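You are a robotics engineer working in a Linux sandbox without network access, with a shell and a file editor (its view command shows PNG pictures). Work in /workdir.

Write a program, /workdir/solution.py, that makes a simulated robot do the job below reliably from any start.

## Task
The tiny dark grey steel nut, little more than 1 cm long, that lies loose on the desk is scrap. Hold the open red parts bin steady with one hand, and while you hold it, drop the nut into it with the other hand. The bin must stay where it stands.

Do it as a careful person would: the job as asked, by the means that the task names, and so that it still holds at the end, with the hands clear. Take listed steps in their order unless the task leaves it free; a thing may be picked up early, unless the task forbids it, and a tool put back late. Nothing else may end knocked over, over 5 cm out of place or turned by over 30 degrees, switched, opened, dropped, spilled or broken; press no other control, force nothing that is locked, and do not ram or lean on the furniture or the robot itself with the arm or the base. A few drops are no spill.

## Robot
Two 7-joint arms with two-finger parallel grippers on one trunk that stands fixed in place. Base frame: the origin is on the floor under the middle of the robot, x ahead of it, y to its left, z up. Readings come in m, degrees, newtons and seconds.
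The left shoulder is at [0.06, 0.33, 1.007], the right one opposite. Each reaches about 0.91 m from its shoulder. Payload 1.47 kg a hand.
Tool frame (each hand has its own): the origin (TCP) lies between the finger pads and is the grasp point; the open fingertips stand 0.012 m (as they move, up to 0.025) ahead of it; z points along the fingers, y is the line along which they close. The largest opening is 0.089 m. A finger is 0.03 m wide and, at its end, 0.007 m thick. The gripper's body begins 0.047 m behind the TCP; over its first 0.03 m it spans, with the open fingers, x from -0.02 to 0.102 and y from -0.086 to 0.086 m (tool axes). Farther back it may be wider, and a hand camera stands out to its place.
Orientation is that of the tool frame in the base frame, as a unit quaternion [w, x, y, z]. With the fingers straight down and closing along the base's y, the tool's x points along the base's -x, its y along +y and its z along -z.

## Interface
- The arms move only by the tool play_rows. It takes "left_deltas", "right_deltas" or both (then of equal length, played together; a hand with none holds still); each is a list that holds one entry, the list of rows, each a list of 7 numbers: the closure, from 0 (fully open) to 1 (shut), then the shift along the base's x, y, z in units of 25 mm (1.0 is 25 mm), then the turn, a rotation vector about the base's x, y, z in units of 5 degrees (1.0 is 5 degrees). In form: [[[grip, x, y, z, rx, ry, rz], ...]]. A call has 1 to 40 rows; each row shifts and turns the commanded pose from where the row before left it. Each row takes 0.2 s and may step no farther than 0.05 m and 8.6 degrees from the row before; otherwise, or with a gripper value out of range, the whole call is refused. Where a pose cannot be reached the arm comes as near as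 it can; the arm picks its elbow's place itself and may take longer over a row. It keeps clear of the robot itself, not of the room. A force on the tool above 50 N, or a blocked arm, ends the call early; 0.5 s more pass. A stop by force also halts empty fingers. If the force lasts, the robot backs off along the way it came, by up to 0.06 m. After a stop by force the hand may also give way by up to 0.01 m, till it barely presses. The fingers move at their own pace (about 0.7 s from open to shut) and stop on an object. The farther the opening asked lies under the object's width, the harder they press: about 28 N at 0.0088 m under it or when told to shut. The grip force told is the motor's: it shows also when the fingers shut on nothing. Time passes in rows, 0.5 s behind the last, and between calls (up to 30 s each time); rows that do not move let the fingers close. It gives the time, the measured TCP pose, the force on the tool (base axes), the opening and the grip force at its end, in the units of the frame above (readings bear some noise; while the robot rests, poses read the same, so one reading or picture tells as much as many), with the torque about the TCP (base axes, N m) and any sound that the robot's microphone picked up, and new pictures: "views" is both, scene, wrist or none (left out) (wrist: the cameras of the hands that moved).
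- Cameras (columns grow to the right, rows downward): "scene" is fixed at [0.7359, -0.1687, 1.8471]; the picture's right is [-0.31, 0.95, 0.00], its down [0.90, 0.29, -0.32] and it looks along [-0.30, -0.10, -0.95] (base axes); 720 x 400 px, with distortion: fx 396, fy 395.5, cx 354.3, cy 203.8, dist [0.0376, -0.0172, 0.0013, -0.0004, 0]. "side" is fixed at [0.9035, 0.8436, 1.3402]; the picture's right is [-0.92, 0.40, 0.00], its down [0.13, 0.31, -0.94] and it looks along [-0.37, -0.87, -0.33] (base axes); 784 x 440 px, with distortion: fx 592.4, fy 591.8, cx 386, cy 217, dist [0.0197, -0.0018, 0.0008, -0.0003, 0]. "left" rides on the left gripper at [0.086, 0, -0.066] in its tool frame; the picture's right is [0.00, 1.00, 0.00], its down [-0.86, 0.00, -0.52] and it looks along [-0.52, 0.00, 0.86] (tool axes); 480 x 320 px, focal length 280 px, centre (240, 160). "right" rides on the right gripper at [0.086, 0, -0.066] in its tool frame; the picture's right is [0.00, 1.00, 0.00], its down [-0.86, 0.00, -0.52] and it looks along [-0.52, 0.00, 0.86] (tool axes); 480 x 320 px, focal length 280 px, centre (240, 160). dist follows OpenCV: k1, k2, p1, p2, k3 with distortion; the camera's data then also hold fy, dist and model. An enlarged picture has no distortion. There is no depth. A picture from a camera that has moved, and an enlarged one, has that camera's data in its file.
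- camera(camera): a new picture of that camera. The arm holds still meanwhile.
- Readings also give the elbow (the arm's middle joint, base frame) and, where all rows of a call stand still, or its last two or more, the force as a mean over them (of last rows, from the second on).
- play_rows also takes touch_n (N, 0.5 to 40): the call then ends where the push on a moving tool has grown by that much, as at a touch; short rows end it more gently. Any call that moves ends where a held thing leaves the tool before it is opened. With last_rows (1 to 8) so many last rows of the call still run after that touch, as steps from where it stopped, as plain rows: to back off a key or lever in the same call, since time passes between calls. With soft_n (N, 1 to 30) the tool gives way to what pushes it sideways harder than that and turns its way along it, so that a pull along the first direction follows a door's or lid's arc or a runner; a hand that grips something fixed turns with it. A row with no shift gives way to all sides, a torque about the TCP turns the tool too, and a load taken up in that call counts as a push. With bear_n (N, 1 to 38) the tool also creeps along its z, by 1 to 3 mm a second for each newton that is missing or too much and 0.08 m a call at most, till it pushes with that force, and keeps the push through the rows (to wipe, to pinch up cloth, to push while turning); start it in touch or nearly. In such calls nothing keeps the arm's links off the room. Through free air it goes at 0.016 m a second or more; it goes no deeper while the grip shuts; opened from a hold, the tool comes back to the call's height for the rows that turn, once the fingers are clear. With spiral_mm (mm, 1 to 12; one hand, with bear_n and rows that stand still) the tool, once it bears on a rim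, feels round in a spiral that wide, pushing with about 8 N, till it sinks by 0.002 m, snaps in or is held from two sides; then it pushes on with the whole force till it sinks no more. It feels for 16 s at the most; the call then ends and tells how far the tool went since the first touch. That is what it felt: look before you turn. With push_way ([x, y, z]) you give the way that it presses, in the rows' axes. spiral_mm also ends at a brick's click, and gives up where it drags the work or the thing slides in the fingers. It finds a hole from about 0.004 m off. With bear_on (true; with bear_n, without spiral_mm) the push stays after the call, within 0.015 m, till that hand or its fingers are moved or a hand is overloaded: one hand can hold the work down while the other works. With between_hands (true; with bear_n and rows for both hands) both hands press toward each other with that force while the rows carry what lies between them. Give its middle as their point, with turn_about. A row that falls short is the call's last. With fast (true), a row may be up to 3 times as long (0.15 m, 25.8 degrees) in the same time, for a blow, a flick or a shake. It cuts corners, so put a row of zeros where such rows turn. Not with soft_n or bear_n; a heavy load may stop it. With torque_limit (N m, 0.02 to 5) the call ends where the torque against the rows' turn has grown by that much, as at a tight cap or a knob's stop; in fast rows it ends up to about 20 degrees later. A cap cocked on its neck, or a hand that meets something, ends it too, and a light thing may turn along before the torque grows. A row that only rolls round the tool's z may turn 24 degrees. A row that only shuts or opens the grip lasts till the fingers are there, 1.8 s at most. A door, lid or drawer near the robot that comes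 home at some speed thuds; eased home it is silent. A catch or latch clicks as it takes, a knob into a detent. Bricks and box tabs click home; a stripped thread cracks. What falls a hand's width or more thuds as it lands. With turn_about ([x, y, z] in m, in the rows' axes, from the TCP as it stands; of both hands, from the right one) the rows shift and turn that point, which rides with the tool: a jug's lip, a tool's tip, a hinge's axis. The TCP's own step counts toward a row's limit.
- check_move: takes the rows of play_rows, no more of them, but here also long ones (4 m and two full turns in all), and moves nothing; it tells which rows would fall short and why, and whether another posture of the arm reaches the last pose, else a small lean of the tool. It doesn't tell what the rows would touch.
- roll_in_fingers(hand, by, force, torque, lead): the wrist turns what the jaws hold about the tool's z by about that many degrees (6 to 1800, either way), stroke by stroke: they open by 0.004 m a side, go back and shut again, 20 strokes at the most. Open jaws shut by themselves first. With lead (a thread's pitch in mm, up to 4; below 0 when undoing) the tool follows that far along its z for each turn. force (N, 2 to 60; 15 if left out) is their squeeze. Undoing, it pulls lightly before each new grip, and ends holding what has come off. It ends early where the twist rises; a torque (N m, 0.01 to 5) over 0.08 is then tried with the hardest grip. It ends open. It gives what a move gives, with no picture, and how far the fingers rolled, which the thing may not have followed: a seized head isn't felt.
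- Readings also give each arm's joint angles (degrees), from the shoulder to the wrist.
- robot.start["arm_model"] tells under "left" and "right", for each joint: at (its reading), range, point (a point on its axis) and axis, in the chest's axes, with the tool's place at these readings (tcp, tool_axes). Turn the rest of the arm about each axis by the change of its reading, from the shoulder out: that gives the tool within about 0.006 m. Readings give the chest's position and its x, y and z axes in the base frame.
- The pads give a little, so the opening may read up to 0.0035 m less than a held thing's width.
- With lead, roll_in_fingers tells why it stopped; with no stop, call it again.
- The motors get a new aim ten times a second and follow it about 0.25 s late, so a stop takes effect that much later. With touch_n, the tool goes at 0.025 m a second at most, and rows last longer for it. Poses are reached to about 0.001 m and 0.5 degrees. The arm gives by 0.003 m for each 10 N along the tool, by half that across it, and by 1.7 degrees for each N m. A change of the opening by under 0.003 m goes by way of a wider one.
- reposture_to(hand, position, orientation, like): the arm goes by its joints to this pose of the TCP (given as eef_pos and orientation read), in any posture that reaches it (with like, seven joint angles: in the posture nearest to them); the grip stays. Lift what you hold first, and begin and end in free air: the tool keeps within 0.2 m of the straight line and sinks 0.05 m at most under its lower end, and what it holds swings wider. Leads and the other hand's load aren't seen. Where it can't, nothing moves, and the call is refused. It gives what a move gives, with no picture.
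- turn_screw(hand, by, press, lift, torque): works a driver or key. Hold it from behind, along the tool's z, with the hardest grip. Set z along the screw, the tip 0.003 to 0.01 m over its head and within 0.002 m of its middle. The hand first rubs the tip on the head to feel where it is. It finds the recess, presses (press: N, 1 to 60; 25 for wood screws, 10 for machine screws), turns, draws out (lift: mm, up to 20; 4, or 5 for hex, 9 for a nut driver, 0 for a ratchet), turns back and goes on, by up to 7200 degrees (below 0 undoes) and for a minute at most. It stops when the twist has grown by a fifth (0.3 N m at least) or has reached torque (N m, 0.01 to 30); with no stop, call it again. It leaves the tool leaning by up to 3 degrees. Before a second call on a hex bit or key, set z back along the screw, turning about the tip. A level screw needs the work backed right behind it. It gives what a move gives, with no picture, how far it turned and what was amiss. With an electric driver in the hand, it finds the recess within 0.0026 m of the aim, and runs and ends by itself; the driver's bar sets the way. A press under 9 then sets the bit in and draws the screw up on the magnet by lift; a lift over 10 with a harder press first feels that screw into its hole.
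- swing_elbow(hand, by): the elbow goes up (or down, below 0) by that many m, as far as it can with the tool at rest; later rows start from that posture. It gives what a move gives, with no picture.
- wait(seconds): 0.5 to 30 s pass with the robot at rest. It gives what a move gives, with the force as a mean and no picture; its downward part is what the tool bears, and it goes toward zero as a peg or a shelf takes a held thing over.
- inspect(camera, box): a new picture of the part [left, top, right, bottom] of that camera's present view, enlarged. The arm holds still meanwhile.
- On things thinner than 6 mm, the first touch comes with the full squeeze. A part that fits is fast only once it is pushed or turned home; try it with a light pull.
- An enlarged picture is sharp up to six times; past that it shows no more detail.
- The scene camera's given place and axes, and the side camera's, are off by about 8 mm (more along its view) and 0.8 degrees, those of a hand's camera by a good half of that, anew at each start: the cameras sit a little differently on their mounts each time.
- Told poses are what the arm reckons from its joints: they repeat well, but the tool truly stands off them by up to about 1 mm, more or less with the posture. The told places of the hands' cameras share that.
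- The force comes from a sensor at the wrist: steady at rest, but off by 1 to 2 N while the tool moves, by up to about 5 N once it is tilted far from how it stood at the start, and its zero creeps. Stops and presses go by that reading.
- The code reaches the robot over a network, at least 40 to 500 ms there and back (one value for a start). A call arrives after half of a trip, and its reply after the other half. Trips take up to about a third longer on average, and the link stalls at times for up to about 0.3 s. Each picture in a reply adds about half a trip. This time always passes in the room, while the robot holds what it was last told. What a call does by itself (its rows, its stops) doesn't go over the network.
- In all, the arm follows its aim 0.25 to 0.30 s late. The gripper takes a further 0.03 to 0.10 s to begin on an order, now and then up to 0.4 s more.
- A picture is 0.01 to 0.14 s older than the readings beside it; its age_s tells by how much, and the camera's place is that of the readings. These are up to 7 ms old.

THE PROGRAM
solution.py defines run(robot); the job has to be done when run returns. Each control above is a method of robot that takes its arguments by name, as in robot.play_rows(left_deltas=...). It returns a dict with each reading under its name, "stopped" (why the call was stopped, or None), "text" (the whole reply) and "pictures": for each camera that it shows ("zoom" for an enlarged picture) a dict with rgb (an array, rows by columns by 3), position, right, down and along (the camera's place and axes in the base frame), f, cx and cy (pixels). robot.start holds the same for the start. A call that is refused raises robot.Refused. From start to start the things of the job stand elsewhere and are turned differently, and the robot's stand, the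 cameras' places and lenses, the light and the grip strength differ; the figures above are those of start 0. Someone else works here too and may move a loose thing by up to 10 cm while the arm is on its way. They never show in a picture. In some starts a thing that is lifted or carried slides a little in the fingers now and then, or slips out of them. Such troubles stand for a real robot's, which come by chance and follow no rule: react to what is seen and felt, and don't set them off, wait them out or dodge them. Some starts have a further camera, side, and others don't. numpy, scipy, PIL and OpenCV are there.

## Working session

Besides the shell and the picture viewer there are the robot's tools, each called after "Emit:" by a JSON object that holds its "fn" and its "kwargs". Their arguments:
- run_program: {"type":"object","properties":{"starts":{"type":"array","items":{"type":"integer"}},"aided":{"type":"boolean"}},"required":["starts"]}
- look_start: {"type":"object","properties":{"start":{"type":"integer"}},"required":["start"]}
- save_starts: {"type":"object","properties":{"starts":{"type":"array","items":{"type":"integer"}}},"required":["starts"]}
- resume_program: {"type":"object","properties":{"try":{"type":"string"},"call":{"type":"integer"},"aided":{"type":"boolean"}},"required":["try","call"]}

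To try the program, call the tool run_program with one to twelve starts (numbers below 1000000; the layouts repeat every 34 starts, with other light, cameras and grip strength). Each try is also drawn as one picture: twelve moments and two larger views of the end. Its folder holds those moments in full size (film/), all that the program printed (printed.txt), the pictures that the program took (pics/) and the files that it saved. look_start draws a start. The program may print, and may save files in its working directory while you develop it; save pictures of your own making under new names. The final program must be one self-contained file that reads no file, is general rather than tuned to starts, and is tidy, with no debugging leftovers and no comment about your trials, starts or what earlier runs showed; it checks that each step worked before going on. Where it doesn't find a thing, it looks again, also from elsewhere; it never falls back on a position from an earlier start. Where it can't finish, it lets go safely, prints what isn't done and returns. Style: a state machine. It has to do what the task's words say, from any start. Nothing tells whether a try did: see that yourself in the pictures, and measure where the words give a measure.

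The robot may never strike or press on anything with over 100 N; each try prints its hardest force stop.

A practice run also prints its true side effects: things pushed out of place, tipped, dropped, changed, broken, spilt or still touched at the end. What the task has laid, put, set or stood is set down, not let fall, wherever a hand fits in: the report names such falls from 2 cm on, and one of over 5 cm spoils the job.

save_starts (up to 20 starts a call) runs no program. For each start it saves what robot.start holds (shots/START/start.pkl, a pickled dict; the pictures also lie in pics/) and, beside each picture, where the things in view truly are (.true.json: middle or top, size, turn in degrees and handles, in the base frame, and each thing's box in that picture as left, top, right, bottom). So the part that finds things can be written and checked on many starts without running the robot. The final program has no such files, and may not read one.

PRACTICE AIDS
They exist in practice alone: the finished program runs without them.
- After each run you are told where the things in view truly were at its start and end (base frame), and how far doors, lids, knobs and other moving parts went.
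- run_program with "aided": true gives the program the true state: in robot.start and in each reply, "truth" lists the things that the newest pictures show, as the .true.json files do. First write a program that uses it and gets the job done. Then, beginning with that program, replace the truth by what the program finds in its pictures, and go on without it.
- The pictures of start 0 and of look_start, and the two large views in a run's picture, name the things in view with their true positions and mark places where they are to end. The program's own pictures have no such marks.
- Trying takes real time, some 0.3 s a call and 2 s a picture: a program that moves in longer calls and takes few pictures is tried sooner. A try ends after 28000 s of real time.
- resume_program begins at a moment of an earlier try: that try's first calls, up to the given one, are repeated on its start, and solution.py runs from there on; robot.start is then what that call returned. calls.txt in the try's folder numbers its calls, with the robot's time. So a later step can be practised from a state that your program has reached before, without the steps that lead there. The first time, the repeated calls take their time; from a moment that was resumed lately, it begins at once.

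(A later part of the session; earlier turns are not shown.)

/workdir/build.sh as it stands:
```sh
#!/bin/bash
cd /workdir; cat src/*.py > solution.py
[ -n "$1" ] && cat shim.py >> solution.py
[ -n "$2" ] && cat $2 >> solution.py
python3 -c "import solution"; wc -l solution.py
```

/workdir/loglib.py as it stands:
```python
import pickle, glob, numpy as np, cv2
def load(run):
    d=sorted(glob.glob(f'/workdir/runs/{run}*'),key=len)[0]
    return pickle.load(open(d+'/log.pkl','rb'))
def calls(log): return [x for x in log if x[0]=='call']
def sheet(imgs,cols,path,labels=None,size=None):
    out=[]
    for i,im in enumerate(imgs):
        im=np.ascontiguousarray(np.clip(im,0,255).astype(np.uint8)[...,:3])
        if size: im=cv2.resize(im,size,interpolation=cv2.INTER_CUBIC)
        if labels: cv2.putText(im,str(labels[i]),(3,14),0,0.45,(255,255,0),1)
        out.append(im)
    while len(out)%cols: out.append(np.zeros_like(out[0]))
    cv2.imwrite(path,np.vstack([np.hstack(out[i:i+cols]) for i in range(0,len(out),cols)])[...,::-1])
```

Emit:
{"fn": "run_program", "kwargs": {"starts": [340,343,346,348,350,356,360,366,370,372], "aided": true}}

```text
start 340: the program ran to its end; ended at 126 s after 54 calls; force stops 0; side effects: none; picture: runs/015_start340/film.png
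truly, at the start (base frame, m): slot nut middle [0.608, -0.516, 0.753], turned -177.0 degrees; reject bin middle [0.597, -0.034, 0.812], turned -161.0 degrees
truly, at the end (base frame, m): slot nut middle [0.625, -0.027, 0.757], turned 108.0 degrees; reject bin middle [0.595, -0.036, 0.812], turned -162.0 degrees; panel clamp knob middle [0.376, -0.631, 0.794], turned to -0.0 degrees (shut 0.0, open 180.0); conveyor clamp knob middle [0.324, -0.631, 0.794], turned to 0.0 degrees (shut 0.0, open 180.0); emergency stop switch middle [0.411, -0.54, 0.725], slid to 0.0 (shut 0.0, open 0.006); green start button middle [0.282, -0.604, 0.746], slid to -0.0 (shut 0.0, open 0.002)
truly, parts that move: panel clamp knob turns from 0 (shut) to 180 (open) degrees: -0 at the start, -0 to -0 on the way, -0 at the end; conveyor clamp knob turns from 0 (shut) to 180 (open) degrees: 0 at the start, 0 to 0 on the way, 0 at the end; emergency stop switch slides from 0 (shut) to 6 (open) mm: 0 at the start, 0 to 0 on the way, 0 at the end; handling clamp knob turns from 0 (shut) to 180 (open) degrees: 0 at the start, 0 to 0 on the way, 0 at the end; feed clamp knob turns from 0 (shut) to 180 (open) degrees: -0 at the start, -0 to -0 on the way, -0 at the end; green start button slides from 0 (shut) to 2 (open) mm: -0 at the start, -0 to -0 on the way, -0 at the end; grey reset button slides from 0 (shut) to 2 (open) mm: -0 at the start, -0 to -0 on the way, -0 at the end; red stop button slides from 0 (shut) to 2 (open) mm: -0 at the start, -0 to -0 on the way, -0 at the end
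Done: the nut is in the bin, and the bin stands where it stood.

start 343: the program ran to its end; ended at 122 s after 55 calls; force stops 0; side effects: none; picture: runs/015_start343/film.png
truly, at the start (base frame, m): slot nut middle [0.779, -0.489, 0.753], turned 74.0 degrees; reject bin middle [0.631, 0.086, 0.812], turned 168.0 degrees; conveyor clamp knob middle [0.374, -0.581, 0.794], turned to 0.0 degrees (shut 0.0, open 180.0); panel clamp knob middle [0.426, -0.581, 0.794], turned to -0.0 degrees (shut 0.0, open 180.0); red stop button middle [0.299, -0.554, 0.746], slid to -0.0 (shut 0.0, open 0.002); green start button middle [0.332, -0.554, 0.746], slid to -0.0 (shut 0.0, open 0.002); console clamp knob middle [0.074, -0.581, 0.793], turned to -0.0 degrees (shut 0.0, open 180.0); mode key switch middle [0.299, -0.527, 0.727], turned to 0.0 degrees (shut 0.0, open 90.0); grey reset button middle [0.332, -0.544, 0.72], slid to -0.0 (shut 0.0, open 0.002); sorting clamp knob middle [0.023, -0.581, 0.794], turned to 0.0 degrees (shut 0.0, open 180.0); emergency stop switch middle [0.461, -0.49, 0.725], slid to 0.0 (shut 0.0, open 0.006)
truly, at the end (base frame, m): slot nut middle [0.627, 0.061, 0.758], turned -103.0 degrees; reject bin middle [0.632, 0.086, 0.812], turned 168.0 degrees; conveyor clamp knob middle [0.374, -0.581, 0.794], turned to 0.0 degrees (shut 0.0, open 180.0); panel clamp knob middle [0.426, -0.581, 0.794], turned to -0.0 degrees (shut 0.0, open 180.0); green start button middle [0.332, -0.554, 0.746], slid to -0.0 (shut 0.0, open 0.002); red stop button middle [0.299, -0.554, 0.746], slid to -0.0 (shut 0.0, open 0.002); emergency stop switch middle [0.461, -0.49, 0.725], slid to 0.0 (shut 0.0, open 0.006); mode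 key switch middle [0.299, -0.527, 0.727], turned to 0.0 degrees (shut 0.0, open 90.0); grey reset button middle [0.332, -0.544, 0.72], slid to -0.0 (shut 0.0, open 0.002)
truly, parts that move: conveyor clamp knob turns from 0 (shut) to 180 (open) degrees: 0 at the start, 0 to 0 on the way, 0 at the end; panel clamp knob turns from 0 (shut) to 180 (open) degrees: -0 at the start, -0 to -0 on the way, -0 at the end; red stop button slides from 0 (shut) to 2 (open) mm: -0 at the start, -0 to -0 on the way, -0 at the end; green start button slides from 0 (shut) to 2 (open) mm: -0 at the start, -0 to -0 on the way, -0 at the end; console clamp knob turns from 0 (shut) to 180 (open) degrees: -0 at the start, -0 to -0 on the way, -0 at the end; mode key switch turns from 0 (shut) to 90 (open) degrees: 0 at the start, 0 to 0 on the way, 0 at the end; grey reset button slides from 0 (shut) to 2 (open) mm: -0 at the start, -0 to -0 on the way, -0 at the end; sorting clamp knob turns from 0 (shut) to 180 (open) degrees: 0 at the start, 0 to 0 on the way, 0 at the end
Done: the nut is in the bin, and the bin stands where it stood.

start 346: the program ran to its end; ended at 108 s after 58 calls; force stops 0; side effects: none; picture: runs/015_start346/film.png
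truly, at the start (base frame, m): slot nut middle [0.921, -0.317, 0.753], turned -164.0 degrees; reject bin middle [0.678, 0.158, 0.812], turned 52.0 degrees; conveyor clamp knob middle [0.374, -0.531, 0.794], turned to 0.0 degrees (shut 0.0, open 180.0); panel clamp knob middle [0.426, -0.531, 0.794], turned to -0.0 degrees (shut 0.0, open 180.0); green start button middle [0.332, -0.504, 0.746], slid to -0.0 (shut 0.0, open 0.002); red stop button middle [0.299, -0.504, 0.746], slid to -0.0 (shut 0.0, open 0.002); grey reset button middle [0.332, -0.494, 0.72], slid to -0.0 (shut 0.0, open 0.002); mode key switch middle [0.299, -0.477, 0.727], turned to 0.0 degrees (shut 0.0, open 90.0); console clamp knob middle [0.074, -0.531, 0.793], turned to -0.0 degrees (shut 0.0, open 180.0); emergency stop switch middle [0.461, -0.44, 0.725], slid to 0.0 (shut 0.0, open 0.006); black workpiece middle [0.592, -0.87, 0.849], turned 180.0 degrees
truly, at the end (base frame, m): slot nut middle [0.689, 0.172, 0.757], turned 51.0 degrees; reject bin middle [0.676, 0.158, 0.812], turned 52.0 degrees; conveyor clamp knob middle [0.374, -0.531, 0.794], turned to 0.0 degrees (shut 0.0, open 180.0); panel clamp knob middle [0.426, -0.531, 0.794], turned to -0.0 degrees (shut 0.0, open 180.0); green start button middle [0.332, -0.504, 0.746], slid to -0.0 (shut 0.0, open 0.002); red stop button middle [0.299, -0.504, 0.746], slid to -0.0 (shut 0.0, open 0.002); mode key switch middle [0.299, -0.477, 0.727], turned to 0.0 degrees (shut 0.0, open 90.0); emergency stop switch middle [0.461, -0.44, 0.725], slid to 0.0 (shut 0.0, open 0.006); grey reset button middle [0.332, -0.494, 0.72], slid to -0.0 (shut 0.0, open 0.002)
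truly, parts that move: conveyor clamp knob turns from 0 (shut) to 180 (open) degrees: 0 at the start, 0 to 0 on the way, 0 at the end; panel clamp knob turns from 0 (shut) to 180 (open) degrees: -0 at the start, -0 to -0 on the way, -0 at the end; green start button slides from 0 (shut) to 2 (open) mm: -0 at the start, -0 to -0 on the way, -0 at the end; red stop button slides from 0 (shut) to 2 (open) mm: -0 at the start, -0 to -0 on the way, -0 at the end; grey reset button slides from 0 (shut) to 2 (open) mm: -0 at the start, -0 to -0 on the way, -0 at the end; mode key switch turns from 0 (shut) to 90 (open) degrees: 0 at the start, 0 to 0 on the way, 0 at the end; console clamp knob turns from 0 (shut) to 180 (open) degrees: -0 at the start, -0 to -0 on the way, -0 at the end; emergency stop switch slides from 0 (shut) to 6 (open) mm: 0 at the start, 0 to 0 on the way, 0 at the end
Done: the nut is in the bin, and the bin stands where it stood.

start 348: the program ran to its end; ended at 119 s after 62 calls; force stops 0; side effects: none; picture: runs/015_start348/film.png
truly, at the start (base frame, m): slot nut middle [0.772, -0.476, 0.753], turned -129.0 degrees; reject bin middle [0.624, 0.047, 0.812], turned -59.0 degrees; conveyor clamp knob middle [0.324, -0.631, 0.794], turned to 0.0 degrees (shut 0.0, open 180.0); panel clamp knob middle [0.376, -0.631, 0.794], turned to -0.0 degrees (shut 0.0, open 180.0); green start button middle [0.282, -0.604, 0.746], slid to -0.0 (shut 0.0, open 0.002); red stop button middle [0.249, -0.604, 0.746], slid to -0.0 (shut 0.0, open 0.002); mode key switch middle [0.249, -0.577, 0.727], turned to 0.0 degrees (shut 0.0, open 90.0); grey reset button middle [0.282, -0.594, 0.72], slid to -0.0 (shut 0.0, open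 0.002); console clamp knob middle [0.024, -0.631, 0.793], turned to -0.0 degrees (shut 0.0, open 180.0); emergency stop switch middle [0.411, -0.54, 0.725], slid to 0.0 (shut 0.0, open 0.006)
truly, at the end (base frame, m): slot nut middle [0.583, 0.019, 0.758], turned -149.0 degrees; reject bin middle [0.624, 0.047, 0.812], turned -59.0 degrees; panel clamp knob middle [0.376, -0.631, 0.794], turned to -0.0 degrees (shut 0.0, open 180.0); conveyor clamp knob middle [0.324, -0.631, 0.794], turned to 0.0 degrees (shut 0.0, open 180.0); emergency stop switch middle [0.411, -0.54, 0.725], slid to 0.0 (shut 0.0, open 0.006)
truly, parts that move: conveyor clamp knob turns from 0 (shut) to 180 (open) degrees: 0 at the start, 0 to 0 on the way, 0 at the end; panel clamp knob turns from 0 (shut) to 180 (open) degrees: -0 at the start, -0 to -0 on the way, -0 at the end; green start button slides from 0 (shut) to 2 (open) mm: -0 at the start, -0 to -0 on the way, -0 at the end; red stop button slides from 0 (shut) to 2 (open) mm: -0 at the start, -0 to -0 on the way, -0 at the end; mode key switch turns from 0 (shut) to 90 (open) degrees: 0 at the start, 0 to 0 on the way, 0 at the end; grey reset button slides from 0 (shut) to 2 (open) mm: -0 at the start, -0 to -0 on the way, -0 at the end; console clamp knob turns from 0 (shut) to 180 (open) degrees: -0 at the start, -0 to -0 on the way, -0 at the end; emergency stop switch slides from 0 (shut) to 6 (open) mm: 0 at the start, 0 to 0 on the way, 0 at the end
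Done: the nut is in the bin, and the bin stands where it stood.

start 350: the program ran to its end; ended at 134 s after 73 calls; force stops 0; side effects: none; picture: runs/015_start350/film.png
truly, at the start (base frame, m): slot nut middle [0.816, -0.299, 0.753], turned 177.0 degrees; reject bin middle [0.664, 0.135, 0.812], turned 174.0 degrees; conveyor clamp knob middle [0.324, -0.531, 0.794], turned to 0.0 degrees (shut 0.0, open 180.0); panel clamp knob middle [0.376, -0.531, 0.794], turned to -0.0 degrees (shut 0.0, open 180.0); green start button middle [0.282, -0.504, 0.746], slid to -0.0 (shut 0.0, open 0.002); red stop button middle [0.249, -0.504, 0.746], slid to -0.0 (shut 0.0, open 0.002); grey reset button middle [0.282, -0.494, 0.72], slid to -0.0 (shut 0.0, open 0.002); mode key switch middle [0.249, -0.477, 0.727], turned to 0.0 degrees (shut 0.0, open 90.0); black workpiece middle [0.542, -0.87, 0.849], turned 180.0 degrees; emergency stop switch middle [0.411, -0.44, 0.725], slid to 0.0 (shut 0.0, open 0.006)
truly, at the end (base frame, m): slot nut middle [0.671, 0.114, 0.757], turned 9.0 degrees; reject bin middle [0.664, 0.134, 0.812], turned 174.0 degrees; panel clamp knob middle [0.376, -0.531, 0.794], turned to -0.0 degrees (shut 0.0, open 180.0); conveyor clamp knob middle [0.324, -0.531, 0.794], turned to 0.0 degrees (shut 0.0, open 180.0); green start button middle [0.282, -0.504, 0.746], slid to -0.0 (shut 0.0, open 0.002); emergency stop switch middle [0.411, -0.44, 0.725], slid to 0.0 (shut 0.0, open 0.006); red stop button middle [0.249, -0.504, 0.746], slid to -0.0 (shut 0.0, open 0.002); mode key switch middle [0.249, -0.477, 0.727], turned to 0.0 degrees (shut 0.0, open 90.0); grey reset button middle [0.282, -0.494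, 0.72], slid to -0.0 (shut 0.0, open 0.002)
truly, parts that move: conveyor clamp knob turns from 0 (shut) to 180 (open) degrees: 0 at the start, 0 to 0 on the way, 0 at the end; panel clamp knob turns from 0 (shut) to 180 (open) degrees: -0 at the start, -0 to -0 on the way, -0 at the end; green start button slides from 0 (shut) to 2 (open) mm: -0 at the start, -0 to -0 on the way, -0 at the end; red stop button slides from 0 (shut) to 2 (open) mm: -0 at the start, -0 to -0 on the way, -0 at the end; grey reset button slides from 0 (shut) to 2 (open) mm: -0 at the start, -0 to -0 on the way, -0 at the end; mode key switch turns from 0 (shut) to 90 (open) degrees: 0 at the start, 0 to 0 on the way, 0 at the end; emergency stop switch slides from 0 (shut) to 6 (open) mm: 0 at the start, 0 to 0 on the way, 0 at the end; laptop's lid turns from 0 (shut) to 130 (open) degrees: -0 at the start, -0 to -0 on the way, -0 at the end
Done: the nut is in the bin, and the bin stands where it stood.

start 356: the program ran to its end; ended at 182 s after 95 calls; force stops 0; side effects: none; picture: runs/015_start356/film.png
truly, at the start (base frame, m): slot nut middle [0.836, -0.493, 0.753], turned -134.0 degrees; reject bin middle [0.619, 0.096, 0.812], turned 125.0 degrees; conveyor clamp knob middle [0.324, -0.581, 0.794], turned to 0.0 degrees (shut 0.0, open 180.0); panel clamp knob middle [0.376, -0.581, 0.794], turned to -0.0 degrees (shut 0.0, open 180.0); green start button middle [0.282, -0.554, 0.746], slid to -0.0 (shut 0.0, open 0.002); red stop button middle [0.249, -0.554, 0.746], slid to -0.0 (shut 0.0, open 0.002); grey reset button middle [0.282, -0.544, 0.72], slid to -0.0 (shut 0.0, open 0.002); mode key switch middle [0.249, -0.527, 0.727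], turned to 0.0 degrees (shut 0.0, open 90.0); emergency stop switch middle [0.411, -0.49, 0.725], slid to 0.0 (shut 0.0, open 0.006); console clamp knob middle [0.024, -0.581, 0.793], turned to -0.0 degrees (shut 0.0, open 180.0); black workpiece middle [0.542, -0.92, 0.849], turned 180.0 degrees
truly, at the end (base frame, m): slot nut middle [0.604, 0.075, 0.758], turned 124.0 degrees; reject bin middle [0.618, 0.096, 0.812], turned 124.0 degrees; panel clamp knob middle [0.376, -0.581, 0.794], turned to -0.0 degrees (shut 0.0, open 180.0); conveyor clamp knob middle [0.324, -0.581, 0.794], turned to 0.0 degrees (shut 0.0, open 180.0); emergency stop switch middle [0.411, -0.49, 0.725], slid to 0.0 (shut 0.0, open 0.006); green start button middle [0.282, -0.554, 0.746], slid to -0.0 (shut 0.0, open 0.002); red stop button middle [0.249, -0.554, 0.746], slid to -0.0 (shut 0.0, open 0.002); mode key switch middle [0.249, -0.527, 0.727], turned to 0.0 degrees (shut 0.0, open 90.0); grey reset button middle [0.282, -0.544, 0.72], slid to -0.0 (shut 0.0, open 0.002)
truly, parts that move: conveyor clamp knob turns from 0 (shut) to 180 (open) degrees: 0 at the start, 0 to 0 on the way, 0 at the end; panel clamp knob turns from 0 (shut) to 180 (open) degrees: -0 at the start, -0 to -0 on the way, -0 at the end; green start button slides from 0 (shut) to 2 (open) mm: -0 at the start, -0 to -0 on the way, -0 at the end; red stop button slides from 0 (shut) to 2 (open) mm: -0 at the start, -0 to -0 on the way, -0 at the end; grey reset button slides from 0 (shut) to 2 (open) mm: -0 at the start, -0 to -0 on the way, -0 at the end; mode key switch turns from 0 (shut) to 90 (open) degrees: 0 at the start, 0 to 0 on the way, 0 at the end; emergency stop switch slides from 0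 (shut) to 6 (open) mm: 0 at the start, 0 to 0 on the way, 0 at the end; console clamp knob turns from 0 (shut) to 180 (open) degrees: -0 at the start, -0 to -0 on the way, -0 at the end
grip_nut: stopped in row 10 (right hand): the held thing left the tool; the commanded pose is now the measured one
The nut slipped out of the fingers.
carry_nut: stopped in row 12 (right hand): the held thing left the tool; the commanded pose is now the measured one
The nut slipped out of the fingers.
Done: the nut is in the bin, and the bin stands where it stood.

start 360: the program ran to its end; ended at 108 s after 54 calls; force stops 0; side effects: none; picture: runs/015_start360/film.png
truly, at the start (base frame, m): slot nut middle [0.821, -0.361, 0.753], turned 159.0 degrees; reject bin middle [0.636, -0.151, 0.812], turned 154.0 degrees; conveyor clamp knob middle [0.374, -0.581, 0.794], turned to 0.0 degrees (shut 0.0, open 180.0); panel clamp knob middle [0.426, -0.581, 0.794], turned to -0.0 degrees (shut 0.0, open 180.0); green start button middle [0.332, -0.554, 0.746], slid to -0.0 (shut 0.0, open 0.002); emergency stop switch middle [0.461, -0.49, 0.725], slid to 0.0 (shut 0.0, open 0.006); red stop button middle [0.299, -0.554, 0.746], slid to -0.0 (shut 0.0, open 0.002); mode key switch middle [0.299, -0.527, 0.727], turned to 0.0 degrees (shut 0.0, open 90.0)
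truly, at the end (base frame, m): slot nut middle [0.613, -0.17, 0.757], turned 157.0 degrees; reject bin middle [0.637, -0.151, 0.812], turned 154.0 degrees; conveyor clamp knob middle [0.374, -0.581, 0.794], turned to 0.0 degrees (shut 0.0, open 180.0); panel clamp knob middle [0.426, -0.581, 0.794], turned to -0.0 degrees (shut 0.0, open 180.0); green start button middle [0.332, -0.554, 0.746], slid to -0.0 (shut 0.0, open 0.002); red stop button middle [0.299, -0.554, 0.746], slid to -0.0 (shut 0.0, open 0.002); emergency stop switch middle [0.461, -0.49, 0.725], slid to 0.0 (shut 0.0, open 0.006); mode key switch middle [0.299, -0.527, 0.727], turned to 0.0 degrees (shut 0.0, open 90.0); grey reset button middle [0.332, -0.544, 0.72], slid to -0.0 (shut 0.0, open 0.002)
truly, parts that move: conveyor clamp knob turns from 0 (shut) to 180 (open) degrees: 0 at the start, 0 to 0 on the way, 0 at the end; panel clamp knob turns from 0 (shut) to 180 (open) degrees: -0 at the start, -0 to -0 on the way, -0 at the end; green start button slides from 0 (shut) to 2 (open) mm: -0 at the start, -0 to -0 on the way, -0 at the end; emergency stop switch slides from 0 (shut) to 6 (open) mm: 0 at the start, 0 to 0 on the way, 0 at the end; red stop button slides from 0 (shut) to 2 (open) mm: -0 at the start, -0 to -0 on the way, -0 at the end; mode key switch turns from 0 (shut) to 90 (open) degrees: 0 at the start, 0 to 0 on the way, 0 at the end; grey reset button slides from 0 (shut) to 2 (open) mm: -0 at the start, -0 to -0 on the way, -0 at the end; laptop's lid turns from 0 (shut) to 130 (open) degrees: -0 at the start, -0 to -0 on the way, -0 at the end
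Done: the nut is in the bin, and the bin stands where it stood.

start 366: the program ran to its end; ended at 107 s after 54 calls; force stops 0; side effects: none; picture: runs/015_start366/film.png
truly, at the start (base frame, m): slot nut middle [0.682, -0.309, 0.753], turned 139.0 degrees; reject bin middle [0.613, -0.131, 0.812], turned 10.0 degrees
truly, at the end (base frame, m): slot nut middle [0.638, -0.178, 0.757], turned -176.0 degrees; reject bin middle [0.613, -0.131, 0.812], turned 10.0 degrees; panel clamp knob middle [0.376, -0.631, 0.794], turned to -0.0 degrees (shut 0.0, open 180.0); conveyor clamp knob middle [0.324, -0.631, 0.794], turned to 0.0 degrees (shut 0.0, open 180.0); emergency stop switch middle [0.411, -0.54, 0.725], slid to 0.0 (shut 0.0, open 0.006)
truly, parts that move: panel clamp knob turns from 0 (shut) to 180 (open) degrees: -0 at the start, -0 to -0 on the way, -0 at the end; conveyor clamp knob turns from 0 (shut) to 180 (open) degrees: 0 at the start, 0 to 0 on the way, 0 at the end; emergency stop switch slides from 0 (shut) to 6 (open) mm: 0 at the start, 0 to 0 on the way, 0 at the end; laptop's lid turns from 0 (shut) to 130 (open) degrees: -0 at the start, -0 to -0 on the way, -0 at the end; handling clamp knob turns from 0 (shut) to 180 (open) degrees: 0 at the start, 0 to 0 on the way, 0 at the end; feed clamp knob turns from 0 (shut) to 180 (open) degrees: -0 at the start, -0 to -0 on the way, -0 at the end
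Done: the nut is in the bin, and the bin stands where it stood.

start 370: the program ran to its end; ended at 139 s after 73 calls; force stops 0; side effects: none; picture: runs/015_start370/film.png
truly, at the start (base frame, m): slot nut middle [0.585, -0.367, 0.753], turned -46.0 degrees; reject bin middle [0.625, -0.209, 0.812], turned 3.0 degrees; panel clamp knob middle [0.376, -0.581, 0.794], turned to -0.0 degrees (shut 0.0, open 180.0); conveyor clamp knob middle [0.324, -0.581, 0.794], turned to 0.0 degrees (shut 0.0, open 180.0); emergency stop switch middle [0.411, -0.49, 0.725], slid to 0.0 (shut 0.0, open 0.006); green start button middle [0.282, -0.554, 0.746], slid to -0.0 (shut 0.0, open 0.002); red stop button middle [0.249, -0.554, 0.746], slid to -0.0 (shut 0.0, open 0.002); mode key switch middle [0.249, -0.526, 0.727], turned to 0.0 degrees (shut 0.0, open 90.0)
truly, at the end (base frame, m): slot nut middle [0.639, -0.26, 0.757], turned 0.0 degrees; reject bin middle [0.624, -0.209, 0.812], turned 4.0 degrees; panel clamp knob middle [0.376, -0.581, 0.794], turned to -0.0 degrees (shut 0.0, open 180.0); conveyor clamp knob middle [0.324, -0.581, 0.794], turned to 0.0 degrees (shut 0.0, open 180.0); emergency stop switch middle [0.411, -0.49, 0.725], slid to 0.0 (shut 0.0, open 0.006); green start button middle [0.282, -0.554, 0.746], slid to -0.0 (shut 0.0, open 0.002); red stop button middle [0.249, -0.554, 0.746], slid to -0.0 (shut 0.0, open 0.002); mode key switch middle [0.249, -0.526, 0.727], turned to 0.0 degrees (shut 0.0, open 90.0); grey reset button middle [0.282, -0.543, 0.72], slid to -0.0 (shut 0.0, open 0.002)
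truly, parts that move: panel clamp knob turns from 0 (shut) to 180 (open) degrees: -0 at the start, -0 to -0 on the way, -0 at the end; conveyor clamp knob turns from 0 (shut) to 180 (open) degrees: 0 at the start, 0 to 0 on the way, 0 at the end; emergency stop switch slides from 0 (shut) to 6 (open) mm: 0 at the start, 0 to 0 on the way, 0 at the end; green start button slides from 0 (shut) to 2 (open) mm: -0 at the start, -0 to -0 on the way, -0 at the end; red stop button slides from 0 (shut) to 2 (open) mm: -0 at the start, -0 to -0 on the way, -0 at the end; mode key switch turns from 0 (shut) to 90 (open) degrees: 0 at the start, 0 to 0 on the way, 0 at the end; grey reset button slides from 0 (shut) to 2 (open) mm: -0 at the start, -0 to -0 on the way, -0 at the end; laptop's lid turns from 0 (shut) to 130 (open) degrees: -0 at the start, -0 to -0 on the way, -0 at the end
Done: the nut is in the bin, and the bin stands where it stood.

start 372: the program ran to its end; ended at 110 s after 54 calls; force stops 0; side effects: none; picture: runs/015_start372/film.png
truly, at the start (base frame, m): slot nut middle [0.861, 0.125, 0.753], turned -115.0 degrees; reject bin middle [0.506, -0.182, 0.812], turned 79.0 degrees; blue barrel cap middle [0.5, 0.61, 0.778], turned -90.0 degrees; black workpiece middle [0.485, 0.51, 0.765], turned -90.0 degrees; red cylinder barrel middle [0.5, 0.61, 0.762], turned -90.0 degrees; blue barrel cap middle [0.5, 0.69, 0.778], turned -90.0 degrees; red workpiece middle [0.485, 0.45, 0.766], turned -90.0 degrees; black workpiece middle [0.545, 0.51, 0.765], turned -90.0 degrees; silver cylinder barrel middle [0.5, 0.69, 0.762], turned -90.0 degrees; black workpiece middle [0.483, 0.785, 0.799], turned -90.0 degrees;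 red workpiece middle [0.545, 0.45, 0.766], turned -90.0 degrees; silver workpiece middle [0.485, 0.39, 0.766], turned -90.0 degrees; black cylinder barrel middle [0.58, 0.61, 0.762], turned -90.0 degrees; grey workpiece pallet middle [0.545, 0.45, 0.756], turned -90.0 degrees; black workpiece middle [0.605, 0.51, 0.765], turned -90.0 degrees; silver workpiece middle [0.545, 0.39, 0.766], turned -90.0 degrees
truly, at the end (base frame, m): slot nut middle [0.528, -0.2, 0.757], turned -12.0 degrees; reject bin middle [0.505, -0.182, 0.812], turned 79.0 degrees; silver workpiece middle [0.485, 0.39, 0.766], turned -90.0 degrees; red workpiece middle [0.485, 0.45, 0.766], turned -90.0 degrees; black workpiece middle [0.485, 0.51, 0.765], turned -90.0 degrees; silver workpiece middle [0.545, 0.39, 0.766], turned -90.0 degrees; red workpiece middle [0.545, 0.45, 0.766], turned -90.0 degrees; cross screwdriver middle [0.485, 0.21, 0.765], turned -87.0 degrees; grey workpiece pallet middle [0.545, 0.45, 0.756], turned -90.0 degrees; black workpiece middle [0.545, 0.51, 0.765], turned -90.0 degrees; silver workpiece middle [0.605, 0.39, 0.766], turned -90.0 degrees; blue barrel cap middle [0.5, 0.61, 0.778], turned -90.0 degrees; red workpiece middle [0.605, 0.45, 0.766], turned -90.0 degrees
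truly, parts that move: laptop's lid turns from 0 (shut) to 130 (open) degrees: -0 at the start, -0 to -0 on the way, -0 at the end; test key slides from 0 (shut) to 2 (open) mm: -0 at the start, -0 to -0 on the way, -0 at the end; feed clamp knob turns from 0 (shut) to 180 (open) degrees: -0 at the start, -0 to -0 on the way, -0 at the end; swing key slides from 0 (shut) to 2 (open) mm: -0 at the start, -0 to -0 on the way, -0 at the end; handling clamp knob turns from 0 (shut) to 180 (open) degrees: 0 at the start, 0 to 0 on the way, 0 at the end; feed key slides from 0 (shut) to 2 (open) mm: -0 at the start, -0 to -0 on the way, -0 at the end
Done: the nut is in the bin, and the bin stands where it stood.
```

```bash
cd /workdir && python3 rep.py 15 | cut -c1-700; python3 t_slips.py 015; ./build.sh && grep -n "truth\|pickle\|open(\|dbg\|_tweak\|start [0-9]\|trial" solution.py; tail -75 solution.py
```

```text
015_start340 t=125 sv ch sb hb[l 1mm z-2 0d] sn(0.99/1/0) an(0.99/1/1)(0.91/1/1) gn[l0 o12.0] cn dn sn(0.90/1/2) rb F
015_start343 t=122 sv ch sb hb[l 2mm z-1 0d] sn(0.90/1/1) an(0.40/1/6)(0.49/0/1) gn[l8 o12.0] cn dn sn(0.76/1/0T90) rb F
015_start346 t=108 sv ch sb hb[l 0mm z-2 0d] sn(0.60/1/1)(0.43/1/0) an(0.98/1/1)(0.76/0/0) gn[l44 o8.0] cn dn sn(0.75/2/1) rb F
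015_start348 t=119 sv ch sb hb[l 1mm z-2 0d] sb hb[l 0mm z-1 -0d] sn(0.84/1/6) an(0.65/1/2)(0.81/0/1) gn[l8 o12.0] cn dn sn(0.61/2/0T90) rb F
015_start350 t=134 sv ch sb hb[l 1mm z-1 -0d] sn(0.99/3/0) an(0.98/2/0)(0.95/1/0) gn[l15 o22.0] sn(0.99/3/0) an(0.99/2/0)(0.99/1/0) gn[l15 o8.0] cn dn sn(0.77/3/0) rb F
015_start356 t=182 sv ch sb hb[l 2mm z-1 0d] sn(0.85/1/1) an(0.79/1/2)(0.77/0/0) gn REC LOST sn(0.86/1/1) an(0.85/1/0)(0.95/0/2) gn[l15 o12.2] cn REC LOST sn(0.80/1/2T90) an(0.63/2/1T90)(0.83/1/1T90) gn[l0 o6.5] cn dn sn(0.76/2/1T90) rb F
015_start360 t=108 sv ch sb hb[l 2mm z-2 -0d] sn(0.99/1/1) an(0.90/1/1)(0.93/1/3) gn[l15 o8.1] cn dn sn(0.85/1/0) rb F
015_start366 t=107 sv ch sb hb[l 1mm z-1 -0d] sn(0.71/1/1) an(0.87/1/1)(0.67/1/0) gn[l0 o8.1] cn dn sn(0.97/1/0) rb F
015_start370 t=139 sv ch sb hb[l 2mm z-1 -0d] sn(0.66/1/3) an(0.41/0/1)(0.77/1/1) gn[l22 o22.1] sn(0.94/2/0) an(0.62/1/1)(0.84/1/2) gn[l8 o8.0] cn dn sn(0.99/1/0) rb F
015_start372 t=110 sv ch sb hb[r 1mm z-1 0d] sn(0.89/1/0) an(0.98/1/0)(0.86/1/1) gn[l29 o12.0] cn dn sn(1.00/0/0) rb F
015_start356 REAL dt=66.2 tips [ 0.775 -0.431  0.847] landed [ 0.809 -0.467  0.753] apart 0.049 from bin 0.501
015_start356 REAL dt=4.0 tips [ 0.739 -0.26   0.888] landed [ 0.694 -0.273  0.754] apart 0.047 from bin 0.275
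1676 solution.py

    def drop_nut(self):
        """Let the nut go, if the other hand still has the bin. The next state looks for it in there."""
        hand = self.picker
        if not self.bin_is_held():
            self.rise(hand)
            return self.carry_nut
        hand.set_opening(NUT_OPENING)
        self.expect_nut_below(hand.fingertips)
        return self.sight_nut

    def release_bin(self):
        """Take both hands away and see that the bin stands where it stood."""
        self.park(self.picker)
        self.let_go_of_bin()
        pose, _ = self.measure_bin()
        self.done = pose is not None and np.linalg.norm(pose[:2] - self.bin[:2]) < BIN_LEEWAY
        return None

    def nut_lost(self):
        """The nut has left the fingers, somewhat before the place where that was noticed."""
        print("The nut slipped out of the fingers.")
        way_back = (self.nut[:3] - self.picker.fingertips) * LEVEL
        self.expect_nut_below(self.picker.fingertips + unit(way_back) * min(0.05, np.linalg.norm(way_back)))
        return self.sight_nut

    def expect_nut_below(self, point):
        self.carrying = False
        self.fell_at = np.append(point[:2], self.level)
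        self.nut = np.append(self.fell_at, 0.0)
        if over_bin(self.bin, point, 0.08):
            self.places = self.places_in_bin()

    def recover(self):
        """After a move that went wrong: get clear, then go on from what is still true."""
        if self.nut_in_bin:
            return self.release_bin
        if self.carrying and not self.nut_is_held():
            return self.nut_lost
        self.rise(self.picker)
        if not self.holding:
            self.rise(self.holder)
            return self.survey
        return self.carry_nut if self.carrying else self.sight_nut

    def put_nut_back(self):
        """Set a nut that is still in the fingers down where it was taken from."""
        hand = self.picker
        if self.carrying and self.nut_is_held():
            self.rise(hand)
            option = self.go_to_entry(hand, self.ways_to_pick(), 0.15)
            if option is not None:
                hand.move(option.position + HOVER * UP, option.rotation)
                hand.feel(-2 * HOVER * UP)
                hand.set_opening(NUT_OPENING)
                self.carrying = False

    def finish(self):
        """Let go of everything, take the hands clear and tell how it went."""
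        steps = self.put_nut_back, lambda: self.park(self.picker), self.let_go_of_bin, lambda: self.park(self.holder)
        for step in steps:
            try:
                step()
            except (Halted, self.robot.Refused) as trouble:
                print(f"While getting clear: {trouble}")
        if self.done:
            print("Done: the nut is in the bin, and the bin stands where it stood.")
        elif self.nut_in_bin:
            print("The nut is in the bin, but the bin was not seen to stand where it stood.")
        else:
            print("Not done: the nut was not seen in the bin.")


def run(robot):
    Job(robot).run()
```

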